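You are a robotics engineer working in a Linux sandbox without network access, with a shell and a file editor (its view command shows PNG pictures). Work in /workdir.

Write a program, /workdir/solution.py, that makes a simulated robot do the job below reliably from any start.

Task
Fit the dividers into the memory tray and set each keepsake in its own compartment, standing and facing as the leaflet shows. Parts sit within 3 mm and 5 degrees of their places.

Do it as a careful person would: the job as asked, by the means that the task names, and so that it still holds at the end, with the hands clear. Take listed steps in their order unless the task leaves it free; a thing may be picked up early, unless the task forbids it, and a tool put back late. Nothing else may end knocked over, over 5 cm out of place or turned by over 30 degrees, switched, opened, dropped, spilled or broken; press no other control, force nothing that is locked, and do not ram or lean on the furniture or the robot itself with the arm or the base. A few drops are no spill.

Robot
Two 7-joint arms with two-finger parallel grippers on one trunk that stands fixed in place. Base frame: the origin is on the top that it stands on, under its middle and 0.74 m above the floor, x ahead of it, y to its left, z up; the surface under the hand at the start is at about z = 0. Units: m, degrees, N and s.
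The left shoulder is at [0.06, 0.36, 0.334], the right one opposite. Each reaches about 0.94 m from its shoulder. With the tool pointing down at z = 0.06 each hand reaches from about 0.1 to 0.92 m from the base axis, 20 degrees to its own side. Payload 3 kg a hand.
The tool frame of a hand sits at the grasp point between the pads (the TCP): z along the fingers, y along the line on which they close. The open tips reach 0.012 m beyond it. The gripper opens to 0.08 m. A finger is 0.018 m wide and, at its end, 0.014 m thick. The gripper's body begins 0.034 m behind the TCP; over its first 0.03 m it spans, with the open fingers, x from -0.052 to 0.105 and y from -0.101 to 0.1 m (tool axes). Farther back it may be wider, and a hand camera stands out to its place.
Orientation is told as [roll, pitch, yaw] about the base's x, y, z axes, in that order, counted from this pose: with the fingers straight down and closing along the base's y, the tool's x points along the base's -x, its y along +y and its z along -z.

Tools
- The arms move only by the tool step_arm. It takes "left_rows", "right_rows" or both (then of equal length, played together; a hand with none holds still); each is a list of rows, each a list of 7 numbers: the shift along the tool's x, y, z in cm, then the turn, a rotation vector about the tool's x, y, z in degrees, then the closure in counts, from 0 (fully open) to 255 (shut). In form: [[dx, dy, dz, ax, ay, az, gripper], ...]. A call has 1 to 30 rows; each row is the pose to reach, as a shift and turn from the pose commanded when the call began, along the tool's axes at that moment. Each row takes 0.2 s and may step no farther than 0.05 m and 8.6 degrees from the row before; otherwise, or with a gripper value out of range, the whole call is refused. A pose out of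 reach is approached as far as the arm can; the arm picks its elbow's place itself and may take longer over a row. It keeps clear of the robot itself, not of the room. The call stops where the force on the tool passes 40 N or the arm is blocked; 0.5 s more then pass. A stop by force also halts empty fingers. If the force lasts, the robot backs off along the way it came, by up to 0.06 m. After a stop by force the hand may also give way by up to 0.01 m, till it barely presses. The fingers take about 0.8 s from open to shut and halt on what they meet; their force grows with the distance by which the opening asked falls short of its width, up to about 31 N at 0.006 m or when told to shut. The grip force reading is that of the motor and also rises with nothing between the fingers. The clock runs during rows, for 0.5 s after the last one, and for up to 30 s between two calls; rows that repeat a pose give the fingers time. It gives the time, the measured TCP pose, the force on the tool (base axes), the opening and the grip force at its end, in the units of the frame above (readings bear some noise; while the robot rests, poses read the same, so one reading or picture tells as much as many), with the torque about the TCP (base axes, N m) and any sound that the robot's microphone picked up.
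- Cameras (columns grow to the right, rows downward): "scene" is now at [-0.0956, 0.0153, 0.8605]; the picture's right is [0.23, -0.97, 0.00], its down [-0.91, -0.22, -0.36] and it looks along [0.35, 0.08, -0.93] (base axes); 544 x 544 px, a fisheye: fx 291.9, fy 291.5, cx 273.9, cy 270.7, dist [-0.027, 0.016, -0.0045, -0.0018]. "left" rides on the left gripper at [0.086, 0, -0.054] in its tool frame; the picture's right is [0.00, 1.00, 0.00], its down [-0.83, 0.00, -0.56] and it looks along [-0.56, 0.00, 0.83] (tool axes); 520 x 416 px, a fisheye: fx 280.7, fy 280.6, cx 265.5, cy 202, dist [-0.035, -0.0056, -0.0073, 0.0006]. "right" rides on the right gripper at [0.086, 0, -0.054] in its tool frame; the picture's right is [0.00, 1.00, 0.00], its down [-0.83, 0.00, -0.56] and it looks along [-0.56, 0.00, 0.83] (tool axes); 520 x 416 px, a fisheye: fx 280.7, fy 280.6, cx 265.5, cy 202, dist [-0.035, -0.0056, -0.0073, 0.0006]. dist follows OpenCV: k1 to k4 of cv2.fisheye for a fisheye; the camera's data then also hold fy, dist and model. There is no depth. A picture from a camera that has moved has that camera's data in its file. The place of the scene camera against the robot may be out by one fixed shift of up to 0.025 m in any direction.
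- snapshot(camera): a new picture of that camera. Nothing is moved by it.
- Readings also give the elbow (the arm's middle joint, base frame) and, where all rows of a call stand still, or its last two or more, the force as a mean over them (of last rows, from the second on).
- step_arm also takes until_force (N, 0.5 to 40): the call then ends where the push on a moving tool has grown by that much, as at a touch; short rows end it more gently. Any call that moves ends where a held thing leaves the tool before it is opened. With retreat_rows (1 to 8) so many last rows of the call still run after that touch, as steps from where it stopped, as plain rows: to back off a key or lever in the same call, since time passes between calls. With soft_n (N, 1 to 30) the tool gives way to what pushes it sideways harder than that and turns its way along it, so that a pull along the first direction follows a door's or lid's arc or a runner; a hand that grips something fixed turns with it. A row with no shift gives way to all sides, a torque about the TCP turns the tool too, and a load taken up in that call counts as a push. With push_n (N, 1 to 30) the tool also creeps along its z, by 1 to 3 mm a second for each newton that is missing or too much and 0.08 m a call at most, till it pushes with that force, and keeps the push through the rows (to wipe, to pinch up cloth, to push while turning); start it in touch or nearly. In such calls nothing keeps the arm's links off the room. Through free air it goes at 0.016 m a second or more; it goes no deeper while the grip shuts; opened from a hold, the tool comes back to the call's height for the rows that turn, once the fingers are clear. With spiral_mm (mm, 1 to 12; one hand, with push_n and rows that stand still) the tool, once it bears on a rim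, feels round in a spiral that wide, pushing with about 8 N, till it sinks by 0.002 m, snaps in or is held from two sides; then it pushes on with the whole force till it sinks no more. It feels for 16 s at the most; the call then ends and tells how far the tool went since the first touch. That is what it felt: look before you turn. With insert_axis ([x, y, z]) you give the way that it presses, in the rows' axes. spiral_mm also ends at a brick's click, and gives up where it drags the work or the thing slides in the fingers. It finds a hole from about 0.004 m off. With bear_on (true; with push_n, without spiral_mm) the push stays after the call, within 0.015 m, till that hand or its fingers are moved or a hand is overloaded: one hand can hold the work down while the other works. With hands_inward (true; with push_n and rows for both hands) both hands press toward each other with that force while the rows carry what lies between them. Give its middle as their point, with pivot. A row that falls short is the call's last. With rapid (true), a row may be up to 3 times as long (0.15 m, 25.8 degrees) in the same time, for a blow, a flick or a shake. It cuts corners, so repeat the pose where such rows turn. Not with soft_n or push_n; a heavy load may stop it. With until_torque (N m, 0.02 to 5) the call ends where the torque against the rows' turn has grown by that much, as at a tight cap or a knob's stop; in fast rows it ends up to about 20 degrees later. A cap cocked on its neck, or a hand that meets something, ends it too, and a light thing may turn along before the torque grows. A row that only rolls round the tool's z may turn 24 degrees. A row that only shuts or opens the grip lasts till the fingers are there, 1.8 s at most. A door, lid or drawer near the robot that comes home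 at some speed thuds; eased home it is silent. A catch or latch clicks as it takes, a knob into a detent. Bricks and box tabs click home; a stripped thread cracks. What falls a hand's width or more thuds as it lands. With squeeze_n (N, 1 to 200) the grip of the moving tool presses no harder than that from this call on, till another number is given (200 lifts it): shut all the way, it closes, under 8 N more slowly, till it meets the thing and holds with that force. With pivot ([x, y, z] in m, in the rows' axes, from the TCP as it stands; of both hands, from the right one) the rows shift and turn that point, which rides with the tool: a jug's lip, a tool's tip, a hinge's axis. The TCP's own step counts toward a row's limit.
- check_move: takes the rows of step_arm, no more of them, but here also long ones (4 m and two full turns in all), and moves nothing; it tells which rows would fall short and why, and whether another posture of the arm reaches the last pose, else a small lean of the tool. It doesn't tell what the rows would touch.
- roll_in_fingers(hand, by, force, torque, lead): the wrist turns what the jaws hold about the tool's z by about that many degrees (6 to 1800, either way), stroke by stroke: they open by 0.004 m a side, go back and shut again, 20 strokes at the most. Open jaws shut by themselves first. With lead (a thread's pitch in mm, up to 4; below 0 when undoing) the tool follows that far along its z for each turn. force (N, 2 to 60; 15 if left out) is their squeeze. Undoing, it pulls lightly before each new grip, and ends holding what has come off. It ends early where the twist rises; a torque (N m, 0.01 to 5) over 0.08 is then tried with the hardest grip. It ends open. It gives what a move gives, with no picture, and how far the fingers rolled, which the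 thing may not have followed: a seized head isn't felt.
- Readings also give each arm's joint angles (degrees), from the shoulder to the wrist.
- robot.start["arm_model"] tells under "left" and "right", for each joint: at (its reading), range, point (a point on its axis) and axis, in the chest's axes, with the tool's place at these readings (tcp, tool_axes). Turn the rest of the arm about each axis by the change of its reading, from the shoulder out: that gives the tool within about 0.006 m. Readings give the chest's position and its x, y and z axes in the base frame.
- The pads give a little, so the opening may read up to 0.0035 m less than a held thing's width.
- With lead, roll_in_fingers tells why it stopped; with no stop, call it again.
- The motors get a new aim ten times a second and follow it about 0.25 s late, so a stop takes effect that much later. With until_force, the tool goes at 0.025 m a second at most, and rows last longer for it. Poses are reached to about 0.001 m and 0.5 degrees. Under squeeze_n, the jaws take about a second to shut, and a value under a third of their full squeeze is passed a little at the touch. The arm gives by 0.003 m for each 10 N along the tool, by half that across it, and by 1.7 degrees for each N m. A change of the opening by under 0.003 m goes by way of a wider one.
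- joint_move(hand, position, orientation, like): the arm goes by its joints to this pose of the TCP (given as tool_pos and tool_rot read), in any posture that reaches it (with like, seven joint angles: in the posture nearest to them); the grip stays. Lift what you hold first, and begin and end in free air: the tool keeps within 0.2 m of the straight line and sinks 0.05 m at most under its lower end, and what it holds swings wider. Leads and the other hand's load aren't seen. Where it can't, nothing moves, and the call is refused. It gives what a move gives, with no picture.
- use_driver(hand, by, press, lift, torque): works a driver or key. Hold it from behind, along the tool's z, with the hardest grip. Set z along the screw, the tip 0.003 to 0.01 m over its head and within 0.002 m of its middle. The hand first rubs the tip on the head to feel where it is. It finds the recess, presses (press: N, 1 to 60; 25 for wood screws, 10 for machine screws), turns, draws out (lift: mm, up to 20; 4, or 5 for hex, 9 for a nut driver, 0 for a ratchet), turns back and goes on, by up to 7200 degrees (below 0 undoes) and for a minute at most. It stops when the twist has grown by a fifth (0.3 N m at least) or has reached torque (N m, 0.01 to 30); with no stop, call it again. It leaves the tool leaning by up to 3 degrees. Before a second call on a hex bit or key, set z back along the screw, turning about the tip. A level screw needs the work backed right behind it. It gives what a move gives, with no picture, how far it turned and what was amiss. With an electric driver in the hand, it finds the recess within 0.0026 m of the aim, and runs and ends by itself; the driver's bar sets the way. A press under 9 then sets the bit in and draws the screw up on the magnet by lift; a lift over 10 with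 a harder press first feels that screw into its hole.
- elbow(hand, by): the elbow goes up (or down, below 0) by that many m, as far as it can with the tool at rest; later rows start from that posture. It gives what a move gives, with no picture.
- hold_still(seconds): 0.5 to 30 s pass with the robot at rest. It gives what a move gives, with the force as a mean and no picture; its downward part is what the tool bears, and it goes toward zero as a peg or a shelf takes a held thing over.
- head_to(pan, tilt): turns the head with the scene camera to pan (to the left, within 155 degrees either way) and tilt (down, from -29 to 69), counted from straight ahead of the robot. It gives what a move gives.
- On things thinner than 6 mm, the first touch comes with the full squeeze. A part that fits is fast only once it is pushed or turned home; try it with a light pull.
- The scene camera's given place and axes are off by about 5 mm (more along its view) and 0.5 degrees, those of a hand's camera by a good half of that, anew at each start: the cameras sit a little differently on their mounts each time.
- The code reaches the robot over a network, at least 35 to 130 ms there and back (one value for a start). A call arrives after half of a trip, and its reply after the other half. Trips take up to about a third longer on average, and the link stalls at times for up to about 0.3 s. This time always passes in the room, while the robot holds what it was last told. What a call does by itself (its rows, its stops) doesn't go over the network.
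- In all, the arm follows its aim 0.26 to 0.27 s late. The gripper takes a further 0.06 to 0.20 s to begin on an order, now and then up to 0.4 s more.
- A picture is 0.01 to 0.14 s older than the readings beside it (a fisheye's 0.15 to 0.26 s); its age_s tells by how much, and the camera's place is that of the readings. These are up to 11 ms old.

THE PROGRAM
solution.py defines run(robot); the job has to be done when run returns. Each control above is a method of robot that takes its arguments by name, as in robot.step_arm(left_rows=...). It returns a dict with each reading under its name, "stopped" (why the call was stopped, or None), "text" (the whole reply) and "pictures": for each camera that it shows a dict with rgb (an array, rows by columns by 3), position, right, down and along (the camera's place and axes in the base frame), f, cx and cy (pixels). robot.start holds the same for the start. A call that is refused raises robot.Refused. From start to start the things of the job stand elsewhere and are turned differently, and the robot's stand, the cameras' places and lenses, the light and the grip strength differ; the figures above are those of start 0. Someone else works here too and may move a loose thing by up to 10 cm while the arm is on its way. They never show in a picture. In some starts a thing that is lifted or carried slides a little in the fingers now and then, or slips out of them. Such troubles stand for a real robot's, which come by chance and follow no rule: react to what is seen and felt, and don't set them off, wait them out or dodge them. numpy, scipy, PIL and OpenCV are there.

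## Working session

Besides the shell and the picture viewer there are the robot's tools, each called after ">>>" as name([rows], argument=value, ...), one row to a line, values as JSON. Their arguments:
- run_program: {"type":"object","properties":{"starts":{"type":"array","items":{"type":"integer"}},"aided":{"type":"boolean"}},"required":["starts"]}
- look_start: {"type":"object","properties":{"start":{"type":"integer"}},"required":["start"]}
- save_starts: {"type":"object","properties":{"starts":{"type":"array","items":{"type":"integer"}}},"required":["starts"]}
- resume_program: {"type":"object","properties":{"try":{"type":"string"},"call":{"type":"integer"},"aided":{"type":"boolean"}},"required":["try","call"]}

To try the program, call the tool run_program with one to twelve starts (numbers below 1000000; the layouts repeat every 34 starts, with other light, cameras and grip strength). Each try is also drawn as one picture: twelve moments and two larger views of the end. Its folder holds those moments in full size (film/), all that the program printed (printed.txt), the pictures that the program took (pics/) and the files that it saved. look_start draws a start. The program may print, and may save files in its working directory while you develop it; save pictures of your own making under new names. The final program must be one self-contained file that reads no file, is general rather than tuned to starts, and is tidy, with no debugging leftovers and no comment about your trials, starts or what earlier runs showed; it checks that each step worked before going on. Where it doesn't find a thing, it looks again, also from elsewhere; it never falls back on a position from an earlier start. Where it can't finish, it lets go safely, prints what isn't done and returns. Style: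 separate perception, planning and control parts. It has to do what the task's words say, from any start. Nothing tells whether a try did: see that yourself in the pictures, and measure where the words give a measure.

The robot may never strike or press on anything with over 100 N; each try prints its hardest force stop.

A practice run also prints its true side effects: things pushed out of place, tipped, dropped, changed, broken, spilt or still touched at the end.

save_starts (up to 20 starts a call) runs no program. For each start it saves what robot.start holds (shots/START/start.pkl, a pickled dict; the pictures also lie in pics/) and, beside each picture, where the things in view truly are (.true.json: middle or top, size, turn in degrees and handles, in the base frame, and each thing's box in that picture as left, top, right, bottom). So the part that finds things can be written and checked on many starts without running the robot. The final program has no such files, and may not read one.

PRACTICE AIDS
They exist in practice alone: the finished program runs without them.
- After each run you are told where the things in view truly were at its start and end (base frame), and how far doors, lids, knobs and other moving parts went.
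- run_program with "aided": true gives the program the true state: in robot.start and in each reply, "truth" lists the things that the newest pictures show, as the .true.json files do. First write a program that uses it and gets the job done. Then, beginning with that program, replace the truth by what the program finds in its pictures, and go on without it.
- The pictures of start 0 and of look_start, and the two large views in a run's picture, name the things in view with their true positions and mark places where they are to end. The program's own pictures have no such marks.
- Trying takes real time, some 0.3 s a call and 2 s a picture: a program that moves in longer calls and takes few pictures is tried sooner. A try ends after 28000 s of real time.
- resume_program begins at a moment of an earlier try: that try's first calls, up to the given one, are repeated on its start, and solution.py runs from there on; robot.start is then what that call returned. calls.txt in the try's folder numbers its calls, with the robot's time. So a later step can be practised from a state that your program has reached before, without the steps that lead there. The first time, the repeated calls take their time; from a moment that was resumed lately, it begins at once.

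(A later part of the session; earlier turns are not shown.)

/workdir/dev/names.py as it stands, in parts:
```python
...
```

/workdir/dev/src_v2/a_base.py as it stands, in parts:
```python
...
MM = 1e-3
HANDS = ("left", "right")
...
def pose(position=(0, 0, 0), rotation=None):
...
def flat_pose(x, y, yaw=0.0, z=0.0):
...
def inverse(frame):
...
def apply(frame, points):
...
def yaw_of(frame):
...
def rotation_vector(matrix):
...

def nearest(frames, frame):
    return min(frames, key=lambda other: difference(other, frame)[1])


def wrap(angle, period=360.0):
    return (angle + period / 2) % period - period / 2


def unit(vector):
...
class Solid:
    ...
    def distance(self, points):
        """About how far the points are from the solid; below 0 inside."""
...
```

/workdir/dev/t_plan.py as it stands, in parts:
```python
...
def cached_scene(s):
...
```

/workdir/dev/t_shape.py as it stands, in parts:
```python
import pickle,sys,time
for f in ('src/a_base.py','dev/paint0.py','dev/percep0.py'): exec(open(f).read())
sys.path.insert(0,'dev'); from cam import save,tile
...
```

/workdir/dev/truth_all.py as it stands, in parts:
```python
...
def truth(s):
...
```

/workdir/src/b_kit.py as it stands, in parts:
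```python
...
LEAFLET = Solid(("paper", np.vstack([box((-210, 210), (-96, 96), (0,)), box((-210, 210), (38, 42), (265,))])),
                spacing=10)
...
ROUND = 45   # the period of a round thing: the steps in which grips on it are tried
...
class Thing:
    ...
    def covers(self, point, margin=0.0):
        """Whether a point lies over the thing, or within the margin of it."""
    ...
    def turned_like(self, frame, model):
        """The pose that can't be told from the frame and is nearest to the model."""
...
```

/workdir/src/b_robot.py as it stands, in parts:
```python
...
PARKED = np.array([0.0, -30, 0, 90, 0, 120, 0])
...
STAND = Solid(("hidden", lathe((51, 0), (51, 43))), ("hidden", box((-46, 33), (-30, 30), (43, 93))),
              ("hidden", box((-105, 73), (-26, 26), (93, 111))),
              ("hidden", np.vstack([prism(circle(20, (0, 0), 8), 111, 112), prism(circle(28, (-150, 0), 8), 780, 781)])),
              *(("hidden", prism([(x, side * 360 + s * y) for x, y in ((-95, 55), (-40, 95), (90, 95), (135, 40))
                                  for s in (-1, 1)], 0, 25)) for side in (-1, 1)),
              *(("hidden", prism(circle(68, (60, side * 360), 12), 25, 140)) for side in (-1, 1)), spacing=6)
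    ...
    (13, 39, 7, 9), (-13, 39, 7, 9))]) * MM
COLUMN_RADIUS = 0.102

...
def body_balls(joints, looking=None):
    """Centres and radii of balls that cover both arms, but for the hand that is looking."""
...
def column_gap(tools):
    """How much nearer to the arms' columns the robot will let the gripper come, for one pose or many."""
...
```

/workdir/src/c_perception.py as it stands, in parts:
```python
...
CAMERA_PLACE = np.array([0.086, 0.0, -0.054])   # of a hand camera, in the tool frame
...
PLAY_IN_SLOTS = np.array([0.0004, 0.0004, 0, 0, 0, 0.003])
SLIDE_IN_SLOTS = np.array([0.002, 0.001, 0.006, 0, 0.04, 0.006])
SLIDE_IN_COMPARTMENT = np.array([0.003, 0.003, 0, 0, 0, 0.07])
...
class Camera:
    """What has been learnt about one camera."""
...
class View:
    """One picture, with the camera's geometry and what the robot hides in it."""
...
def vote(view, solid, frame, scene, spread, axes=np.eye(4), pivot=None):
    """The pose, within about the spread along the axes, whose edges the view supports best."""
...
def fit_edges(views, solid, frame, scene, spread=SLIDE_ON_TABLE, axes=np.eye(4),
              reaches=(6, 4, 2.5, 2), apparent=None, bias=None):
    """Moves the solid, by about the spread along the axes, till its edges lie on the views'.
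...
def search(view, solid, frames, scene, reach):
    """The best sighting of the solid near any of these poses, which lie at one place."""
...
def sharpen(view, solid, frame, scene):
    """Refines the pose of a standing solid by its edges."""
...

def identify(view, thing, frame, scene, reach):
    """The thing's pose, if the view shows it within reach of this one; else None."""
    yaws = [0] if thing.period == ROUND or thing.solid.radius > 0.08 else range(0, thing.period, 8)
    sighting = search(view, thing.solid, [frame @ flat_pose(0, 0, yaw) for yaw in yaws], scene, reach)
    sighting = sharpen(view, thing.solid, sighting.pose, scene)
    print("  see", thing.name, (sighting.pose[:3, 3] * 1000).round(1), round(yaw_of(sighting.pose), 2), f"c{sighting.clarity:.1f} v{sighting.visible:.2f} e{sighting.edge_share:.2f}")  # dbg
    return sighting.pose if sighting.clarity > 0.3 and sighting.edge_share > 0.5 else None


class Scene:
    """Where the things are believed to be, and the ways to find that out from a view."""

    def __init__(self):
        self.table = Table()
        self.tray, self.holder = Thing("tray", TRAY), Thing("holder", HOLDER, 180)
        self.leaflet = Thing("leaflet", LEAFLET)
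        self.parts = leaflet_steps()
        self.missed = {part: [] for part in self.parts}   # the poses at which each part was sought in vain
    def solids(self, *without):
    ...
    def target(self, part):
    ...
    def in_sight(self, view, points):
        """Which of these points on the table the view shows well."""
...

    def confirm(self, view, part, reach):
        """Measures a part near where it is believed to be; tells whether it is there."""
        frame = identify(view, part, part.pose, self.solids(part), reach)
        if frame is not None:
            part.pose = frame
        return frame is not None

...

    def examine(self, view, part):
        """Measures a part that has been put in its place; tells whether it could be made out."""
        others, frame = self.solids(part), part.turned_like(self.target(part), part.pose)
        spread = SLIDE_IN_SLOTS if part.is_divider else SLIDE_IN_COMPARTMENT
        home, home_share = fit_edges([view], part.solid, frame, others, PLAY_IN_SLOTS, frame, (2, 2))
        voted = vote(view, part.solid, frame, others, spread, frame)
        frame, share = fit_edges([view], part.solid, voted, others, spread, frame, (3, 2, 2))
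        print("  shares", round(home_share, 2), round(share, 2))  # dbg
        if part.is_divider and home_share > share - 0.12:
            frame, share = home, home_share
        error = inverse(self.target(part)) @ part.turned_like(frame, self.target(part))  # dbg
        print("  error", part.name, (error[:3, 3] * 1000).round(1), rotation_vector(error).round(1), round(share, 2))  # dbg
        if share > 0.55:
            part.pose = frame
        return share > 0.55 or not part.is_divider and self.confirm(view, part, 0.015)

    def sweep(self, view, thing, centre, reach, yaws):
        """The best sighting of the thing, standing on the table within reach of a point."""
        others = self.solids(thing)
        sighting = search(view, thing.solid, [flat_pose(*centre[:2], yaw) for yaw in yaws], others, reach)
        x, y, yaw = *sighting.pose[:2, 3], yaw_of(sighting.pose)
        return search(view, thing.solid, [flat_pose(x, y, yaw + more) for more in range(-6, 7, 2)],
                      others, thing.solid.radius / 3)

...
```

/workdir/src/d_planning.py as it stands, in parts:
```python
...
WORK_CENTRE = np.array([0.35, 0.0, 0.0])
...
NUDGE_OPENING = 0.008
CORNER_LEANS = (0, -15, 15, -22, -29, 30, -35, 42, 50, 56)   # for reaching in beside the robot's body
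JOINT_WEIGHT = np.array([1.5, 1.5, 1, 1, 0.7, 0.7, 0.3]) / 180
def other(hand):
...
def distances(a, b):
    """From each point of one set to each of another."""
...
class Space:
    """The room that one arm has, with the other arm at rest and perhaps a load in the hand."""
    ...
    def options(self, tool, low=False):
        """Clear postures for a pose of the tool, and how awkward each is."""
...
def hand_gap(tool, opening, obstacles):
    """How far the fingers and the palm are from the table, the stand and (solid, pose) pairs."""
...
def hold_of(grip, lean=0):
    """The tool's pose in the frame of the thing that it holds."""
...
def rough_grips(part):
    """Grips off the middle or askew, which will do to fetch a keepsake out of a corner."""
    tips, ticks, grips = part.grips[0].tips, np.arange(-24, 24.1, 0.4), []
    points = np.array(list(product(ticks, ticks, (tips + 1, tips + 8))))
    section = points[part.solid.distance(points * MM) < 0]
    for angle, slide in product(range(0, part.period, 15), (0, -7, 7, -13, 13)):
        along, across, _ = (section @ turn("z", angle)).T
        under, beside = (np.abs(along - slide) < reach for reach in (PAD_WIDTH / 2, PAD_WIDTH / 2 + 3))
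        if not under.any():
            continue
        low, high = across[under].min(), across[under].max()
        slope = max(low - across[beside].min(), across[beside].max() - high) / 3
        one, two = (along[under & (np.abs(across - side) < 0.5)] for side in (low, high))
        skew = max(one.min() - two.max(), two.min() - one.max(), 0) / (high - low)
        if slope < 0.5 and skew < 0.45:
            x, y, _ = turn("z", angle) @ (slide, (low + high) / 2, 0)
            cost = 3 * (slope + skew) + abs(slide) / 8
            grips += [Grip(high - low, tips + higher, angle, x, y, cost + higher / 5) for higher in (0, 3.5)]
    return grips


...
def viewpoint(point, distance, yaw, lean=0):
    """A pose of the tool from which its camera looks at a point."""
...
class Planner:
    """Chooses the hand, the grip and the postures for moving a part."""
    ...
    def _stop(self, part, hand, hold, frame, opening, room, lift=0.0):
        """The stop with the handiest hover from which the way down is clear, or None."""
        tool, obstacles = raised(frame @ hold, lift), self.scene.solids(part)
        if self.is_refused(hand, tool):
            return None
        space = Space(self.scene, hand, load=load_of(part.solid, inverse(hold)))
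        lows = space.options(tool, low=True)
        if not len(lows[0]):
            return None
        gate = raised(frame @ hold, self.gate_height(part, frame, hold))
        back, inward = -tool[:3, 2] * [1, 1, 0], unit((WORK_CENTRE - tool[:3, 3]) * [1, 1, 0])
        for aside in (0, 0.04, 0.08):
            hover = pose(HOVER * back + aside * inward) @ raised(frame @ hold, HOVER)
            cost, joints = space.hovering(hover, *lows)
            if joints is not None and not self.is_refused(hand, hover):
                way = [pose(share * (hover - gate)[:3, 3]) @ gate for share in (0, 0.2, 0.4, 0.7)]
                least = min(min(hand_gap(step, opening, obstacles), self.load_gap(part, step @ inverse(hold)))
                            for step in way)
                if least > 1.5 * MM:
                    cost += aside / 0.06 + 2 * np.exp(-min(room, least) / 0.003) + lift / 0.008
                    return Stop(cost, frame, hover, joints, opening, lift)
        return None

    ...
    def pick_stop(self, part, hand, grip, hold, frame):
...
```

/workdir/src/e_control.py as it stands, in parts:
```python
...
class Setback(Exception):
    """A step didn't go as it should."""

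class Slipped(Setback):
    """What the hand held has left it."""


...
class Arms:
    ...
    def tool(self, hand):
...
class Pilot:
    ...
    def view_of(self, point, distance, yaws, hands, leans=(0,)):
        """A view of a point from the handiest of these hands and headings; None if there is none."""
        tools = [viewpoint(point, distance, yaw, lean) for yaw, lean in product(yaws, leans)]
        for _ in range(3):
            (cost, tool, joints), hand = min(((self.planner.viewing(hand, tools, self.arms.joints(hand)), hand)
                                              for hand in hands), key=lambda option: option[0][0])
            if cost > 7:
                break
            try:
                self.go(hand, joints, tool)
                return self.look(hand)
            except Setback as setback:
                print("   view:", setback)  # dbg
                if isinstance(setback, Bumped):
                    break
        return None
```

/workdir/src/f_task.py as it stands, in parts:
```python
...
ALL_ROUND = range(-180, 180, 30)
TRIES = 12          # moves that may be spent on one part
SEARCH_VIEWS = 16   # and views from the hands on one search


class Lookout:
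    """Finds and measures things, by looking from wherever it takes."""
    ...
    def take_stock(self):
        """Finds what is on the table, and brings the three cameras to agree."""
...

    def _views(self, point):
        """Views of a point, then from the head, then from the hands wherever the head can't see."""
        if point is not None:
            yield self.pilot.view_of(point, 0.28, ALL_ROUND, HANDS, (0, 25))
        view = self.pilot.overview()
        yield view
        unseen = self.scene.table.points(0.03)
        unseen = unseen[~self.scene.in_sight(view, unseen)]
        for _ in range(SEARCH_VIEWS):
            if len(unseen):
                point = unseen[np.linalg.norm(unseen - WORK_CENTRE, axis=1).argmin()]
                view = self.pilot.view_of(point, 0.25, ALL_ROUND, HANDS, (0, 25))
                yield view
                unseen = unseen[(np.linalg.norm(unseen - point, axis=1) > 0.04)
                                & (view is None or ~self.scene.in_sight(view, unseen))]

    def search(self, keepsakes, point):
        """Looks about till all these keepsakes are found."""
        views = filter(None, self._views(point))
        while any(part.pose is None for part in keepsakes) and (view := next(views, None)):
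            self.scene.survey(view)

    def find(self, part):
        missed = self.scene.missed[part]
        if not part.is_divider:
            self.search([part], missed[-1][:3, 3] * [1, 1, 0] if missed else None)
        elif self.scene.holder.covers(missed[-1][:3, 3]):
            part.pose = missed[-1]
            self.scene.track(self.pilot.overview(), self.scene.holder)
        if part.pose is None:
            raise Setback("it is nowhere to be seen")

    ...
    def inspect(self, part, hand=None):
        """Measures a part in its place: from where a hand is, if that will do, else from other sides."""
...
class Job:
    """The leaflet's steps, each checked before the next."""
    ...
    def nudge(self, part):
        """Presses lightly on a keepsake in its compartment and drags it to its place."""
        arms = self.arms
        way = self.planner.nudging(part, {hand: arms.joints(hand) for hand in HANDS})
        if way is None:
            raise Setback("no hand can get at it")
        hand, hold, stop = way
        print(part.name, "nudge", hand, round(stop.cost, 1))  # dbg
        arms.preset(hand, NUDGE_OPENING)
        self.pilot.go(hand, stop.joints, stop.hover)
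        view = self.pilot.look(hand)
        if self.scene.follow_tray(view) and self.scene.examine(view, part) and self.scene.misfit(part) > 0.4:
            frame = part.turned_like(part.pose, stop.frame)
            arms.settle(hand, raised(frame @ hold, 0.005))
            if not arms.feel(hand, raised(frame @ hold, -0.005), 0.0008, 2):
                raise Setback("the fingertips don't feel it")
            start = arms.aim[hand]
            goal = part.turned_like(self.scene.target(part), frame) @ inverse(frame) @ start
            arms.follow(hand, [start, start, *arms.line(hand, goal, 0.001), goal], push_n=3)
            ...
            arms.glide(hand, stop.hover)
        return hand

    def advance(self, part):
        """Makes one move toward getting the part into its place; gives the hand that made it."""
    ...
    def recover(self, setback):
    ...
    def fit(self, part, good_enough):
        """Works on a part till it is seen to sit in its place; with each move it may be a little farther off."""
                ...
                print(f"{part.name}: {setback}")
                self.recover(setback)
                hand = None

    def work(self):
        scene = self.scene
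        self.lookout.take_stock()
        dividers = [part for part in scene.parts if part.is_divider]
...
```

```bash
cd /workdir; export OMP_NUM_THREADS=1 OPENBLAS_NUM_THREADS=1; cat > /tmp/a.py <<'E'
src=open('/workdir/dev/t_plan.py').read().split("if __name__")[0]; exec(src)
sc=cached_scene(5); pl=Planner(sc)
for p in sc.parts:
    if p.name=='heart': break
    p.pose=sc.target(p)
print(p.pose[:3,3],yaw_of(p.pose)); R=[]
for g in rough_grips(p)+list(p.grips):
    for lean in range(-40,66,3):
        h=hold_of(g,lean); T=p.pose@h; c=column_gap(T)
        if c>-0.006: R.append((min(c+0.002,hand_gap(T,g.width*MM+0.005,sc.solids(p))),c,g,lean,T))
R.sort(key=lambda r:-r[0])
for m,c,g,lean,T in R[:14]: print(round(m*1000,1),round(c*1000,1),lean,np.round([g.width,g.tips,g.angle,g.x,g.y,g.cost],1),T[:3,3].round(3),[bool(pl.pick_stop(p,h,g,hold_of(g,lean),p.pose)) for h in HANDS],[len(Space(sc,h).options(T,True)[0]) for h in HANDS])
E
python /tmp/a.py
```

```text
[0.174 0.313 0.   ] -99.0
0.2 -1.8 -19 [ 36.7   6.5 255.    1.3  13.1   1.6] [0.189 0.308 0.019] [False, False] [0, 0]
0.2 -1.8 -19 [ 36.7  10.  255.    1.3  13.1   2.3] [0.189 0.308 0.022] [False, False] [0, 0]
0.1 0.3 -25 [ 36.7  10.  285.   -1.3  13.1   2.3] [0.191 0.313 0.022] [False, False] [29, 22]
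-0.4 0.3 -25 [ 36.7   6.5 285.   -1.3  13.1   1.6] [0.191 0.313 0.019] [False, False] [31, 20]
-0.8 2.0 -28 [ 36.7  10.  285.   -1.3  13.1   2.3] [0.191 0.313 0.022] [False, False] [16, 21]
-0.8 2.0 -28 [ 36.7   6.5 285.   -1.3  13.1   1.6] [0.191 0.313 0.019] [False, False] [17, 23]
-0.9 1.8 -22 [ 36.7  10.  255.    1.3  13.1   2.3] [0.19  0.308 0.022] [False, False] [31, 26]
-0.9 -0.8 -22 [ 37.6  10.  270.   -0.   13.    2.3] [0.19  0.31  0.022] [False, False] [0, 0]
-0.9 2.5 -31 [ 36.7   6.5 285.   -1.3  13.1   1.6] [0.192 0.313 0.019] [False, False] [3, 22]
-0.9 2.5 -31 [ 36.7  10.  285.   -1.3  13.1   2.3] [0.192 0.313 0.022] [False, False] [1, 23]
-1.0 -3.0 -22 [ 36.7   6.5 285.   -1.3  13.1   1.6] [0.191 0.313 0.019] [False, False] [0, 0]
-1.0 -3.0 -22 [ 36.7  10.  285.   -1.3  13.1   2.3] [0.191 0.313 0.022] [False, False] [0, 0]
-1.0 -3.0 -34 [ 36.7  10.  285.    0.3   7.3   1.6] [0.186 0.312 0.022] [False, False] [0, 0]
-1.0 2.9 -34 [ 36.7  10.  285.   -1.3  13.1   2.3] [0.192 0.313 0.022] [False, False] [0, 20]
```

```bash
cd /workdir; export OMP_NUM_THREADS=1 OPENBLAS_NUM_THREADS=1; python - <<'E'
p='src/b_robot.py'; s=open(p).read()
s=s.replace("COLUMN_RADIUS = 0.102","COLUMN_RADIUS = 0.1")
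open(p,'w').write(s)
p='src/d_planning.py'; s=open(p).read()
s=s.replace("(0, -7, 7, -13, 13)","(0, -7, 7, -13, 13, -17, 17)")
s=s.replace("(0, -15, 15, -22, -29, 30, -35, 42, 50, 56)","(0, -15, 15, -19, -24, -29, 30, -35, 42, 50, 56)")
s=s.replace('''                    cost += aside / 0.06 + 2 * np.exp(-min(room, least) / 0.003) + lift / 0.008
''','''                    cost += aside / 0.06 + lift / 0.008
                    cost += 2 * np.exp(-min(room, least) / 0.003) + 3 * np.exp(-column_gap(tool) / 0.003)
''')
open(p,'w').write(s)

p='src/c_perception.py'; s=open(p).read()
s=s.replace('''    def confirm(self, view, part, reach):''','''    def bare_points(self):
        """Points all over the mat, where it isn't covered by the robot or the furniture."""
        points = self.table.points(0.03)
        gaps = [solid.distance(apply(inverse(frame), raised_by(points, 0.005)))
                for solid, frame in [*self.solids(*self.parts), (STAND, np.eye(4))]]
        behind_leaflet = self.leaflet.covers(points, 0.015) if False else 0
        return points[np.min(gaps, axis=0) > 0.01]

    def confirm(self, view, part, reach):''')
s=s.replace("raised_by(points, 0.005)","points + (0, 0, 0.005)").replace("        behind_leaflet = self.leaflet.covers(points, 0.015) if False else 0\n","")
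open(p,'w').write(s)

p='src/f_task.py'; s=open(p).read()
a=s.index('        unseen = self.scene.table.points(0.03)'); b=s.index('    def search(self')
s=s[:a]+'''        unseen = self.scene.bare_points()
        unseen = unseen[~self.scene.in_sight(view, unseen)]
        while len(unseen):
            crowds = (distances(unseen, unseen) < 0.1).sum(axis=1)
            point = unseen[np.argmax(crowds * np.exp(-np.linalg.norm(unseen - WORK_CENTRE, axis=1) / 0.3))]
            view = self.pilot.view_of(point, 0.25, ALL_ROUND, HANDS, (0, 25))
            yield view
            unseen = unseen[(np.linalg.norm(unseen - point, axis=1) > 0.05)
                            & (view is None or ~self.scene.in_sight(view, unseen))]

'''+s[b:]
s=s.replace("SEARCH_VIEWS = 16   # and views from the hands on one search\n","").replace("TRIES = 12          #","TRIES = 12   #")
open(p,'w').write(s)
E
cat > dev/t_search.py <<'E'
src=open('/workdir/dev/t_plan.py').read().split("if __name__")[0]; exec(src)
AX=np.array([[0,1,0],[-0.83,0,-0.56],[-0.56,0,0.83]]).T
class FakeArms:
    def __init__(s): s.j={h:PARKED for h in HANDS}; s.loads={}
    def joints(s,h): return s.j[h]
class FakePilot(Pilot):
    def go(s,hand,joints,tool):
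        s.arms.j={hand:joints,other(hand):PARKED}; s.tool=tool
    def look(s,name):
        b=body_balls(s.arms.j,name)
        if name=='scene':
            c=np.cos(np.radians(69)); n=np.sin(np.radians(69)); pic=dict(s.st['pictures']['scene'],position=[-0.094,0,0.86],right=[0,-1,0],down=[-n,0,-c],along=[c,0,-n])
            return View(pic,Camera(),s.scene.table,b)
        A=s.tool[:3,:3]@AX; pic=dict(s.st['pictures'][name],right=A[:,0],down=A[:,1],along=A[:,2])
        return View(pic,Camera(),s.scene.table,b,s.tool,0.08)
    def park(s,h): s.arms.j[h]=PARKED
for n in map(int,sys.argv[1:]):
    sc=cached_scene(n); P=FakePilot(FakeArms(),sc,Planner(sc)); P.st=pickle.load(open(f'shots/{n}/start.pkl','rb'))
    K=np.array([p.pose[:3,3] for p in sc.parts[5:] if p.pose is not None]); left=np.ones(len(K),bool); un=sc.bare_points(); out=[]; t=time.time()
    for v in Lookout(P)._views(None):
        if v is None: out.append('-'); continue
        left&=~sc.in_sight(v,K); un=un[~sc.in_sight(v,un)]; out.append(f"{left.sum()}/{len(un)}")
    print(n,*out,round(time.time()-t),'s',un[(un[:,0]>0)&(un[:,0]<.62)&(abs(un[:,1])<.68)][:,:2].round(2).tolist()[:12],flush=True)
E
(timeout 550 python dev/t_plan.py 5 10 16 > /tmp/p1 & timeout 550 python dev/t_search.py 16 5 0 28 > /tmp/p2 2>&1; wait); cat /tmp/p1 /tmp/p2
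```

```text
5 l4 l9g3 l8/15g3 l6 l6 r6<1,2> r5 r2 r2 r5 r8/19g3(stage heart [0.17 0.31] 19)<1,2> r5 r2 r2 l11/-30 r4 21
10 r3 r4 r3 r4 r4 l7 l8/35(stage star [ 0.18 -0.34] 35) r5 l2 r7 l9/30 l5 l2 l3 l8/15 r8 17
16 l4 l5 l7/15g3 l7/15g3 l5 r8 r10/-30 l2 r6/-30 r10/-50T9(stage compass [ 0.14 -0.44] 50)<1,2> l5 r12/30<1,2> l6<1,2> r7/-30 r13 r11/-30<1,2> 33
16 5/188 0/76 0/31 - - - 0/28 - - - - - - - 0/25 4 s [[0.06, -0.02], [0.15, 0.34], [0.6, -0.5], [0.6, -0.47]]
5 0/141 0/31 0/11 0/4 0/4 - 2 s [[0.07, -0.02], [0.07, 0.01], [0.16, -0.38], [0.19, -0.38]]
0 1/126 - 1/35 1/14 - 1/10 0/10 - - 0/8 3 s [[0.01, -0.48], [0.07, -0.03], [0.07, 0.0]]
28 0/128 0/42 0/22 - 0/14 0/9 0/9 - - 2 s [[0.01, -0.48], [0.07, -0.03], [0.07, 0.0]]
```

```bash
cd /workdir; export OMP_NUM_THREADS=1 OPENBLAS_NUM_THREADS=1; python - <<'E'
p='src/f_task.py'; s=open(p).read()
s=s.replace('''            yield self.pilot.view_of(point, 0.28, ALL_ROUND, HANDS, (0, 25))
''','''            yield self._view_near(point)
''')
s=s.replace('''            view = self.pilot.view_of(point, 0.25, ALL_ROUND, HANDS, (0, 25))
            yield view
''','''            view = self._view_near(point)
            yield view
''')
s=s.replace('''    def _views(self, point):''','''    def _view_near(self, point):
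        """A view of a point; where the hands have no room for that, of one beside it."""
        beside = point + 0.07 * unit(WORK_CENTRE - point)
        return (self.pilot.view_of(point, 0.26, ALL_ROUND, HANDS, (0, 25))
                or self.pilot.view_of(beside, 0.26, ALL_ROUND, HANDS, (0, 25)))

    def _views(self, point):''')
open(p,'w').write(s)
E
(timeout 550 python dev/t_search.py $(seq 0 16) > /tmp/p1 2>&1 & timeout 550 python dev/t_search.py $(seq 17 33) > /tmp/p2 2>&1; wait); cat /tmp/p1 /tmp/p2 | cut -c1-170
```

```text
0 1/126 1/41 1/20 - 1/12 1/8 0/8 - - 3 s [[0.01, -0.48], [0.07, -0.03], [0.07, 0.0]]
1 0/146 - 0/40 - - 0/24 0/24 0/9 0/7 - 0/6 4 s [[0.07, -0.02], [0.07, 0.01]]
2 0/161 0/52 - 0/32 - - 0/32 0/17 0/15 - - - - 5 s [[0.07, -0.02], [0.07, 0.01]]
3 0/120 0/49 0/13 0/10 0/10 - 0/8 - - 3 s [[0.01, -0.5], [0.01, -0.47], [0.04, -0.53], [0.07, -0.02], [0.07, 0.01]]
4 0/159 0/110 0/40 0/36 - - 0/27 0/16 - 0/16 - 0/14 - - 6 s [[0.07, -0.02], [0.07, 0.01]]
5 0/141 0/30 0/11 0/4 0/4 0/2 2 s [[0.07, -0.02], [0.07, 0.01]]
6 0/115 0/24 0/21 0/8 0/7 0/4 0/2 0/1 3 s [[0.07, 0.0]]
7 0/129 0/42 0/32 0/9 0/7 0/1 0/1 2 s [[0.07, -0.01]]
8 0/123 0/67 0/7 0/6 0/5 0/1 2 s [[0.07, 0.02]]
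9 0/140 0/56 0/33 - - - 0/23 0/22 0/15 - - - - 5 s [[0.01, -0.48], [0.07, -0.0]]
10 1/133 0/67 0/35 0/26 0/10 0/4 0/4 - 3 s [[0.07, -0.0], [0.07, 0.03]]
11 1/146 1/35 1/16 1/13 1/5 1/5 1/2 2 s [[0.07, -0.02], [0.07, 0.01]]
12 0/137 - 0/35 0/25 0/11 0/10 0/7 0/4 0/4 - 4 s [[0.07, 0.0], [0.34, 0.33]]
13 0/144 0/101 0/37 - - - 0/26 0/26 0/17 0/15 - - - 5 s [[0.07, -0.02], [0.07, 0.01]]
14 0/130 0/55 0/34 0/14 0/14 0/7 0/4 0/4 - 3 s [[0.01, -0.48], [0.07, -0.03], [0.07, 0.0]]
15 0/129 - 0/34 0/33 0/21 0/8 0/7 0/4 3 s [[0.07, 0.0], [0.34, 0.36], [0.37, 0.36], [0.4, 0.36]]
16 5/188 0/72 0/29 - - - 0/26 0/18 0/17 - - - 0/16 0/13 7 s []
17 0/137 0/34 0/28 0/18 0/5 0/5 0/4 3 s [[0.07, -0.01], [0.07, 0.02]]
18 0/125 0/69 0/9 0/6 0/5 0/1 2 s [[0.07, 0.02]]
19 0/150 0/109 0/102 0/38 - 0/25 - 0/25 - - 0/23 - 0/18 - 6 s [[0.07, -0.02], [0.07, 0.01]]
20 0/135 0/35 0/29 0/19 0/8 0/6 0/6 - 3 s [[0.07, -0.01], [0.07, 0.02]]
21 0/125 0/38 0/15 0/13 0/13 0/6 0/4 - 3 s [[0.01, -0.48], [0.07, -0.0], [0.07, 0.03]]
22 0/119 0/64 0/5 0/5 0/4 0/2 2 s [[0.08, -0.01], [0.08, 0.02]]
23 0/142 0/46 0/22 0/15 0/7 0/7 0/4 - 3 s [[0.01, -0.49], [0.07, -0.01], [0.07, 0.02]]
24 0/118 - 0/92 0/10 0/5 0/5 0/3 0/2 3 s [[0.08, -0.01], [0.08, 0.02]]
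25 2/144 0/59 0/18 0/15 0/11 0/10 0/7 0/5 0/3 - 4 s [[0.01, -0.48], [0.07, 0.0], [0.43, -0.21]]
26 0/133 0/79 0/20 - - 0/9 0/9 - - 4 s [[0.08, -0.01], [0.08, 0.02]]
27 1/129 0/42 0/18 0/16 0/12 0/12 - 0/7 - - 4 s [[0.02, 0.49], [0.08, -0.02], [0.08, 0.01]]
28 0/128 0/42 0/22 - 0/14 0/9 0/9 - - 3 s [[0.01, -0.48], [0.07, -0.03], [0.07, 0.0]]
29 0/140 0/54 0/13 0/7 0/5 0/4 - - 0/2 3 s []
30 0/141 0/61 0/38 0/33 0/7 0/7 0/5 - - 3 s [[0.01, -0.48], [0.07, -0.0], [0.07, 0.03]]
31 0/139 0/83 0/23 0/19 - 0/13 - 0/13 - 0/12 - - 5 s [[0.07, -0.01], [0.07, 0.02]]
32 3/137 0/28 0/19 0/6 0/1 0/0 2 s []
33 0/137 0/58 0/21 0/17 0/15 0/15 - 0/10 - - 4 s [[0.01, -0.5], [0.01, -0.47], [0.04, -0.53], [0.07, -0.02], [0.07, 0.01]]
```

```bash
cd /workdir; export OMP_NUM_THREADS=1 OPENBLAS_NUM_THREADS=1; python - <<'E'
p='src/e_control.py'; s=open(p).read()
s=s.replace('''        tools = [viewpoint(point, distance, yaw, lean) for yaw, lean in product(yaws, leans)]
''','''        tools = [viewpoint(point, distance, yaw, lean) for yaw, lean in product(yaws, leans)]
        tools = [tool for tool in tools if self.scene.open_between(apply(tool, CAMERA_PLACE), point)]
''')
open(p,'w').write(s)
p='src/c_perception.py'; s=open(p).read()
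s=s.replace('''    def bare_points(self):''','''    def open_between(self, eye, point):
        """Whether the line of sight is well clear of the robot's stand and the leaflet."""
        line = np.linspace(eye, point + 0.03 * unit(eye - point), 30)
        return min(STAND.distance(line).min(), LEAFLET.distance(apply(inverse(self.leaflet.pose), line)).min()) > 0.008

    def bare_points(self):''')
open(p,'w').write(s)
E
(timeout 550 python dev/t_search.py 0 11 25 27 > /tmp/p1 2>&1 & timeout 550 python dev/t_search.py 16 32 10 > /tmp/p2 2>&1; wait); cat /tmp/p1 /tmp/p2 | cut -c1-170; python - <<'E'
from truth_all import truth
print([(t['name'],t['centre']) for t in truth(11) if t['centre'][0]<0.16])
E
```

```text
0 1/126 1/41 1/20 - 1/12 1/8 0/6 - - 2 s [[0.01, -0.48]]
11 1/146 1/35 1/16 1/13 1/5 0/3 0/0 2 s []
25 2/144 0/59 0/18 0/15 0/11 0/9 0/6 - 0/4 - 3 s [[0.01, -0.48], [0.43, -0.21]]
27 1/129 0/42 0/18 0/16 0/12 0/10 - 0/5 - - 3 s [[0.02, 0.49]]
16 5/188 0/72 0/29 - - - 0/26 - 0/18 - - - 0/17 0/13 4 s []
32 3/137 0/28 0/19 0/6 0/1 0/0 2 s []
10 1/133 0/67 0/35 0/26 0/10 0/4 0/2 - 2 s []
[('heart keepsake', [0.156, 0.214, 0.008]), ('sand bottle', [0.055, 0.131, 0.021])]
```

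```bash
cd /workdir; export OMP_NUM_THREADS=1 OPENBLAS_NUM_THREADS=1; grep -h "  error" runs/020*/notes.txt | python -c "
import sys,re,collections,numpy as np
D=collections.defaultdict(list)
for l in sys.stdin:
    D[re.search(r'error (.*?) \[',l).group(1)].append(float(l.split()[-1]))
for k,v in D.items(): print(k,len(v),np.percentile(v,[0,10,25,50,100]).round(2))
"; cat dev/t_exam.py | head -30
```

```text
long divider 61 [0.45 0.48 0.6  0.84 0.97]
short divider 42 [0.55 0.92 0.94 0.97 1.  ]
beach photo 26 [0.82 0.84 0.86 0.88 0.94]
star 24 [0.75 0.77 0.82 0.86 0.92]
lighthouse 19 [0.77 0.79 0.8  0.84 0.89]
boat 22 [0.76 0.8  0.81 0.84 0.91]
compass 16 [0.64 0.66 0.79 0.84 0.93]
heart 22 [0.77 0.79 0.8  0.82 0.91]
beach hut 161 [0.   0.7  0.79 0.93 1.  ]
sand bottle 17 [0.75 0.79 0.81 0.84 0.93]
sunset photo 26 [0.76 0.8  0.86 0.9  0.96]
pail 24 [0.54 0.61 0.66 0.73 0.92]
exec(open('/workdir/dev/t_slide.py').read().split("if __name__")[0])
def exam_cases(pat):
    for n,L in recs(pat):
        name=None
        for line in open(f'runs/{n}/notes.txt'):
            m=re.match(r'\[(\d+)\] (\S.*?) (left|right) [\d.]+ (True|False) Grip',line)
            if m: name,hand=m[2],m[3]
            m=re.match(r'\[(\d+)\]   error (.*)',line)
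            if m:
                i=int(m[1]); sc,v=at(L,i)
                p=[p for p in sc.parts if p.name==name and p.pose is not None and not p.fitted and sc.in_tray(p.pose[:3,3])][-1]
                T=[t for t in truth_at(L,i) if t['name']==NAMES[name]]
                t=min(T,key=lambda t:np.linalg.norm(np.array(t['centre'])-p.pose[:3,3])) if T else None
                yield n,i,sc,v,p,t,m[2],L
def terr(sc,p,t):
    P=tpose(t)@pose((0,-0.0019 if p.name=='star' else 0,0)); e=inverse(sc.target(p))@P
    return e[:3,3]*1000,(0 if p.period==ROUND else wrap(yaw_of(e),p.period))
if __name__=='__main__':
  for n,i,sc,v,p,t,txt,L in exam_cases(sys.argv[1]):
    if len(sys.argv)>2 and not re.search(sys.argv[2],p.name): continue
    sc.follow_tray.__func__.__globals__['print']=lambda *a:None
    sc.follow_tray(v); P0=p.pose; share=sc.examine(v,p); e=inverse(sc.target(p))@p.turned_like(p.pose,sc.target(p))
    te,ty=terr(sc,p,t); d=(e[:3,3]*1000-te)
    sys.stdout.write(f"{n[4:]}:{i} {p.name[:9]:9s} true {te.round(1)} {ty:.0f} t{t['tilt']} | est-true {d.round(1)} in tool {(d@sc.target(p)[:3,:3].T@v.tool[:3,:3])[:2].round(1)} {rotation_vector(e).round(1)} e{share:.2f}\n")
```

```bash
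cd /workdir; export OMP_NUM_THREADS=1 OPENBLAS_NUM_THREADS=1; python - <<'E'
p='src/c_perception.py'; s=open(p).read()
a=s.index('    def examine(self, view, part):'); b=s.index('    def sweep(self')
s=s[:a]+'''    def examine(self, view, part):
        """Measures a part that has been put in its place; tells whether it could be made out."""
        solid, others, place = part.solid, self.solids(part), part.turned_like(self.target(part), part.pose)
        spread = SLIDE_IN_SLOTS if part.is_divider else SLIDE_IN_COMPARTMENT
        voted = vote(view, solid, place, others, spread, place)
        frame, share = fit_edges([view], solid, voted, others, spread, place, (3, 2, 2))
        first = share  # dbg
        if part.is_divider:
            home, home_share = fit_edges([view], solid, place, others, PLAY_IN_SLOTS, place, (2, 2))
            if home_share > share - 0.12:
                frame, share = home, home_share
        elif share < 0.78:
            found = seek(view, part, place, others, 0.015)
            if found.edge_share > share + 0.06:
                frame, share = found.pose, found.edge_share
        error = inverse(self.target(part)) @ part.turned_like(frame, self.target(part))  # dbg
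        print("  error", part.name, (error[:3, 3] * 1000).round(1), rotation_vector(error).round(1), round(first, 2), round(share, 2))  # dbg
        if share > 0.6:
            part.pose = frame
        return share > 0.6

'''+s[b:]
a=s.index('def identify('); b=s.index('class Scene:')
s=s[:a]+'''def seek(view, thing, frame, scene, reach):
    """The best sighting of the thing within reach of a pose; a small thing may have been turned."""
    yaws = [0] if thing.period == ROUND or thing.solid.radius > 0.08 else range(0, thing.period, 8)
    sighting = search(view, thing.solid, [frame @ flat_pose(0, 0, yaw) for yaw in yaws], scene, reach)
    return sharpen(view, thing.solid, sighting.pose, scene)


def identify(view, thing, frame, scene, reach):
    """The thing's pose, if the view shows it within reach of this one; else None."""
    sighting = seek(view, thing, frame, scene, reach)
    print("  see", thing.name, (sighting.pose[:3, 3] * 1000).round(1), round(yaw_of(sighting.pose), 2), f"c{sighting.clarity:.1f} v{sighting.visible:.2f} e{sighting.edge_share:.2f}")  # dbg
    return sighting.pose if sighting.clarity > 0.3 and sighting.edge_share > 0.5 else None


'''+s[b:]
open(p,'w').write(s)

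p='src/e_control.py'; s=open(p).read()
s=s.replace('''class Slipped(Setback):''','''class Stuck(Setback):
    """Trying the step again at once would change nothing."""


class Slipped(Setback):''')
open(p,'w').write(s)

p='src/f_task.py'; s=open(p).read()
s=s.replace('raise Setback("it is nowhere to be seen")','raise Stuck("it is nowhere to be seen")').replace('raise Setback("no hand can get at it")','raise Stuck("no hand can get at it")')
s=s.replace('''                self.recover(setback)
                hand = None
''','''                self.recover(setback)
                hand = None
                if isinstance(setback, Stuck):
                    break
        self.planner.refused.clear()
''')
open(p,'w').write(s)
p='src/a_base.py'; s=open(p).read()
a=s.index('def nearest('); b=s.index('def wrap(')
s=s[:a]+s[b:]
open(p,'w').write(s)
E
cat > dev/x15.py <<'E'


def _run(robot):
    job = Job(robot); scene = job.scene
    job.lookout.take_stock()
    for part in scene.parts[:5]:
        job.fit(part, 0.9)
        if not part.fitted: print("FAILED"); return
        part.pose = scene.target(part)
    hut = [p for p in scene.parts if p.name == "beach hut"][0]
    job.fit(hut, 0.5)
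    if hut.fitted:
        try:
            hand = job.advance(hut); job.lookout.inspect(hut, hand)
        except Setback as e: print("regrip", e)
    print("done", hut.fitted)
E
python dev/names.py; ./build.sh dev/x15.py
```

```text
undefined []
unused ['__getattr__', '__init__', 'nearest']
long [285, 286, 379, 762, 1427, 2188, 2212, 2220]
```

>>> run_program(starts=[36,38,62,41], aided=true)

```text
start 36: the program ran to its end; ended at 553 s after 317 calls; force stops 0; side effects: none; picture: runs/022_start36/film.png
truly, at the start (base frame, m): memory tray middle [0.325, 0.185, 0.017], turned -93.0 degrees; long divider middle [0.437, 0.487, 0.018], turned -97.0 degrees; long divider middle [0.479, 0.482, 0.018], turned -97.0 degrees; short divider middle [0.312, 0.502, 0.018], turned -97.0 degrees; short divider middle [0.354, 0.497, 0.018], turned -97.0 degrees; short divider middle [0.395, 0.492, 0.018], turned -97.0 degrees; beach photo block middle [0.507, -0.09, 0.009], turned 149.0 degrees; yellow star middle [0.142, -0.209, 0.008], turned -168.0 degrees; toy lighthouse middle [0.42, -0.047, 0.023], turned 170.0 degrees; toy boat middle [0.141, 0.014, 0.015], turned 62.0 degrees; brass compass middle [0.488, 0.12, 0.008], turned 20.0 degrees; heart keepsake middle [0.391, -0.177, 0.008], turned -170.0 degrees; toy beach hut middle [0.284, 0.009, 0.017], turned -70.0 degrees; sand bottle middle [0.494, 0.057, 0.021], turned 14.0 degrees; sunset photo block middle [0.245, -0.073, 0.009], turned -136.0 degrees; toy pail middle [0.315, -0.061, 0.014], turned 23.0 degrees
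truly, at the end (base frame, m): memory tray middle [0.326, 0.184, 0.017], turned -93.0 degrees; long divider middle [0.295, 0.185, 0.022], turned 87.0 degrees; long divider middle [0.357, 0.182, 0.022], turned 87.0 degrees; short divider middle [0.329, 0.246, 0.022], turned -3.0 degrees; short divider middle [0.326, 0.184, 0.022], turned 177.0 degrees; short divider middle [0.323, 0.122, 0.022], turned 177.0 degrees; beach photo block middle [0.507, -0.09, 0.009], turned 149.0 degrees; yellow star middle [0.142, -0.209, 0.008], turned -168.0 degrees; toy lighthouse middle [0.42, -0.047, 0.023], turned 170.0 degrees; toy boat middle [0.141, 0.014, 0.015], turned 62.0 degrees; brass compass middle [0.488, 0.12, 0.008], turned 20.0 degrees; heart keepsake middle [0.391, -0.177, 0.008], turned -170.0 degrees; toy beach hut middle [0.321, 0.092, 0.026], turned -93.0 degrees; sand bottle middle [0.494, 0.057, 0.021], turned 14.0 degrees; sunset photo block middle [0.245, -0.073, 0.009], turned -136.0 degrees; toy pail middle [0.315, -0.061, 0.014], turned 23.0 degrees
[317] done True | real 435 {'head_to': 0, 'joint_move': 85, 'snapshot': 54, 'step_arm': 166, 'check_move': 6, 'hold_still': 12}

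start 38: the program ran to its end; ended at 665 s after 383 calls; force stops 0; side effects: none; picture: runs/022_start38/film.png
truly, at the start (base frame, m): memory tray middle [0.373, 0.211, 0.017], turned 172.0 degrees; long divider middle [0.364, 0.569, 0.018], turned -70.0 degrees; long divider middle [0.403, 0.584, 0.018], turned -70.0 degrees; short divider middle [0.245, 0.526, 0.018], turned -70.0 degrees; short divider middle [0.285, 0.54, 0.018], turned -70.0 degrees; short divider middle [0.324, 0.555, 0.018], turned -70.0 degrees; beach photo block middle [0.32, -0.205, 0.009], turned -130.0 degrees; yellow star middle [0.157, -0.022, 0.008], turned -142.0 degrees; toy lighthouse middle [0.36, -0.137, 0.023], turned 101.0 degrees; toy boat middle [0.287, -0.072, 0.015], turned -32.0 degrees; brass compass middle [0.088, -0.214, 0.008], turned -66.0 degrees; heart keepsake middle [0.471, 0.03, 0.008], turned 41.0 degrees; toy beach hut middle [0.227, 0.029, 0.017], turned 163.0 degrees; sand bottle middle [0.332, -0.007, 0.021], turned -105.0 degrees; sunset photo block middle [0.146, 0.177, 0.009], turned 81.0 degrees; toy pail middle [0.157, -0.195, 0.014], turned 155.0 degrees
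truly, at the end (base frame, m): memory tray middle [0.369, 0.211, 0.017], turned 171.0 degrees; long divider middle [0.364, 0.181, 0.022], turned 171.0 degrees; long divider middle [0.374, 0.242, 0.022], turned -9.0 degrees; short divider middle [0.43, 0.202, 0.022], turned -99.0 degrees; short divider middle [0.369, 0.211, 0.022], turned -99.0 degrees; short divider middle [0.307, 0.22, 0.022], turned 81.0 degrees; beach photo block middle [0.32, -0.205, 0.009], turned -130.0 degrees; yellow star middle [0.157, -0.022, 0.008], turned -142.0 degrees; toy lighthouse middle [0.36, -0.137, 0.023], turned 101.0 degrees; toy boat middle [0.287, -0.072, 0.015], turned -32.0 degrees; brass compass middle [0.088, -0.214, 0.008], turned -66.0 degrees; heart keepsake middle [0.471, 0.03, 0.008], turned 41.0 degrees; toy beach hut middle [0.276, 0.224, 0.026], turned 171.0 degrees; sand bottle middle [0.332, -0.007, 0.021], turned -105.0 degrees; sunset photo block middle [0.146, 0.177, 0.009], turned 81.0 degrees; toy pail middle [0.157, -0.195, 0.014], turned 155.0 degrees
[383] done True | real 529 {'head_to': 0, 'joint_move': 92, 'snapshot': 63, 'step_arm': 218, 'check_move': 8, 'hold_still': 19}

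start 62: the program ran to its end; ended at 517 s after 302 calls; force stops 0; side effects: none; picture: runs/022_start62/film.png
truly, at the start (base frame, m): memory tray middle [0.336, 0.11, 0.017], turned -90.0 degrees; long divider middle [0.41, 0.432, 0.018], turned -67.0 degrees; long divider middle [0.449, 0.448, 0.018], turned -67.0 degrees; short divider middle [0.294, 0.383, 0.018], turned -67.0 degrees; short divider middle [0.333, 0.399, 0.018], turned -67.0 degrees; short divider middle [0.372, 0.415, 0.018], turned -67.0 degrees; beach photo block middle [0.463, -0.186, 0.009], turned -58.0 degrees; yellow star middle [0.308, -0.181, 0.008], turned -53.0 degrees; toy lighthouse middle [0.386, -0.244, 0.023], turned 65.0 degrees; toy boat middle [0.101, -0.238, 0.015], turned 120.0 degrees; brass compass middle [0.174, 0.178, 0.008], turned -67.0 degrees; heart keepsake middle [0.314, -0.285, 0.008], turned 165.0 degrees; toy beach hut middle [0.491, 0.014, 0.017], turned 16.0 degrees; sand bottle middle [0.494, 0.202, 0.021], turned -167.0 degrees; sunset photo block middle [0.419, -0.093, 0.009], turned 83.0 degrees; toy pail middle [0.208, -0.183, 0.014], turned 148.0 degrees
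truly, at the end (base frame, m): memory tray middle [0.331, 0.109, 0.017], turned -90.0 degrees; long divider middle [0.3, 0.109, 0.022], turned -90.0 degrees; long divider middle [0.363, 0.109, 0.022], turned -90.0 degrees; short divider middle [0.331, 0.171, 0.022], turned 0.0 degrees; short divider middle [0.332, 0.109, 0.022], turned 0.0 degrees; short divider middle [0.331, 0.047, 0.022], turned 0.0 degrees; beach photo block middle [0.463, -0.186, 0.009], turned -58.0 degrees; yellow star middle [0.308, -0.181, 0.008], turned -53.0 degrees; toy lighthouse middle [0.386, -0.244, 0.023], turned 65.0 degrees; toy boat middle [0.101, -0.238, 0.015], turned 120.0 degrees; brass compass middle [0.174, 0.178, 0.008], turned -67.0 degrees; heart keepsake middle [0.314, -0.285, 0.008], turned 165.0 degrees; toy beach hut middle [0.331, 0.017, 0.026], turned 90.0 degrees; sand bottle middle [0.494, 0.202, 0.021], turned -167.0 degrees; sunset photo block middle [0.419, -0.093, 0.009], turned 83.0 degrees; toy pail middle [0.208, -0.183, 0.014], turned 148.0 degrees
[302] done True | real 427 {'head_to': 0, 'joint_move': 68, 'snapshot': 54, 'step_arm': 174, 'check_move': 6, 'hold_still': 12}

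start 41: the program ran to its end; ended at 535 s after 310 calls; force stops 0; side effects: none; picture: runs/022_start41/film.png
truly, at the start (base frame, m): memory tray middle [0.305, 0.181, 0.017], turned -177.0 degrees; long divider middle [0.4, 0.52, 0.018], turned -67.0 degrees; long divider middle [0.439, 0.536, 0.018], turned -67.0 degrees; short divider middle [0.284, 0.471, 0.018], turned -67.0 degrees; short divider middle [0.322, 0.487, 0.018], turned -67.0 degrees; short divider middle [0.361, 0.503, 0.018], turned -67.0 degrees; beach photo block middle [0.292, -0.337, 0.009], turned 120.0 degrees; yellow star middle [0.405, -0.023, 0.008], turned -91.0 degrees; toy lighthouse middle [0.379, -0.294, 0.023], turned -149.0 degrees; toy boat middle [0.532, 0.028, 0.015], turned -148.0 degrees; brass compass middle [0.532, 0.144, 0.008], turned -122.0 degrees; heart keepsake middle [0.262, 0.014, 0.008], turned 37.0 degrees; toy beach hut middle [0.475, -0.131, 0.017], turned -122.0 degrees; sand bottle middle [0.246, -0.047, 0.021], turned 99.0 degrees; sunset photo block middle [0.181, -0.019, 0.009], turned -36.0 degrees; toy pail middle [0.221, -0.183, 0.014], turned 177.0 degrees
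truly, at the end (base frame, m): memory tray middle [0.306, 0.183, 0.017], turned -177.0 degrees; long divider middle [0.308, 0.152, 0.022], turned -177.0 degrees; long divider middle [0.305, 0.214, 0.022], turned 3.0 degrees; short divider middle [0.368, 0.187, 0.022], turned -87.0 degrees; short divider middle [0.306, 0.183, 0.022], turned -87.0 degrees; short divider middle [0.245, 0.179, 0.022], turned 93.0 degrees; beach photo block middle [0.292, -0.337, 0.009], turned 120.0 degrees; yellow star middle [0.405, -0.023, 0.008], turned -91.0 degrees; toy lighthouse middle [0.379, -0.294, 0.023], turned -149.0 degrees; brass compass middle [0.532, 0.144, 0.008], turned -122.0 degrees; heart keepsake middle [0.262, 0.014, 0.008], turned 37.0 degrees; toy beach hut middle [0.214, 0.179, 0.026], turned 3.0 degrees; sand bottle middle [0.246, -0.047, 0.021], turned 99.0 degrees; sunset photo block middle [0.181, -0.019, 0.009], turned -36.0 degrees; toy pail middle [0.221, -0.183, 0.014], turned 177.0 degrees; divider holder middle [0.364, 0.504, 0.008], turned -68.0 degrees
[310] done True | real 432 {'head_to': 0, 'joint_move': 82, 'snapshot': 54, 'step_arm': 166, 'check_move': 7, 'hold_still': 11}
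```

```bash
cd /workdir && ls runs | tail -20 && wc -l src/*.py && cat build.sh
```

```text
018_start0
019_start22
020_start34
020_start35
020_start36
020_start37
020_start38
020_start39
020_start40
020_start44
020_start45
020_start49
020_start50
020_start62
021_start0
021_start5
022_start36
022_start38
022_start41
022_start62
   173 src/a_base.py
   182 src/b_kit.py
   120 src/b_robot.py
   627 src/c_perception.py
   377 src/d_planning.py
   242 src/e_control.py
   480 src/f_task.py
  2201 total
#!/bin/sh
cd /workdir
if [ "$1" = final ]; then cat src/*.py | grep -v '# dbg$' > solution.py; else cat src/*.py dev/wrap.py $1 > solution.py; fi
python -m py_compile solution.py
```

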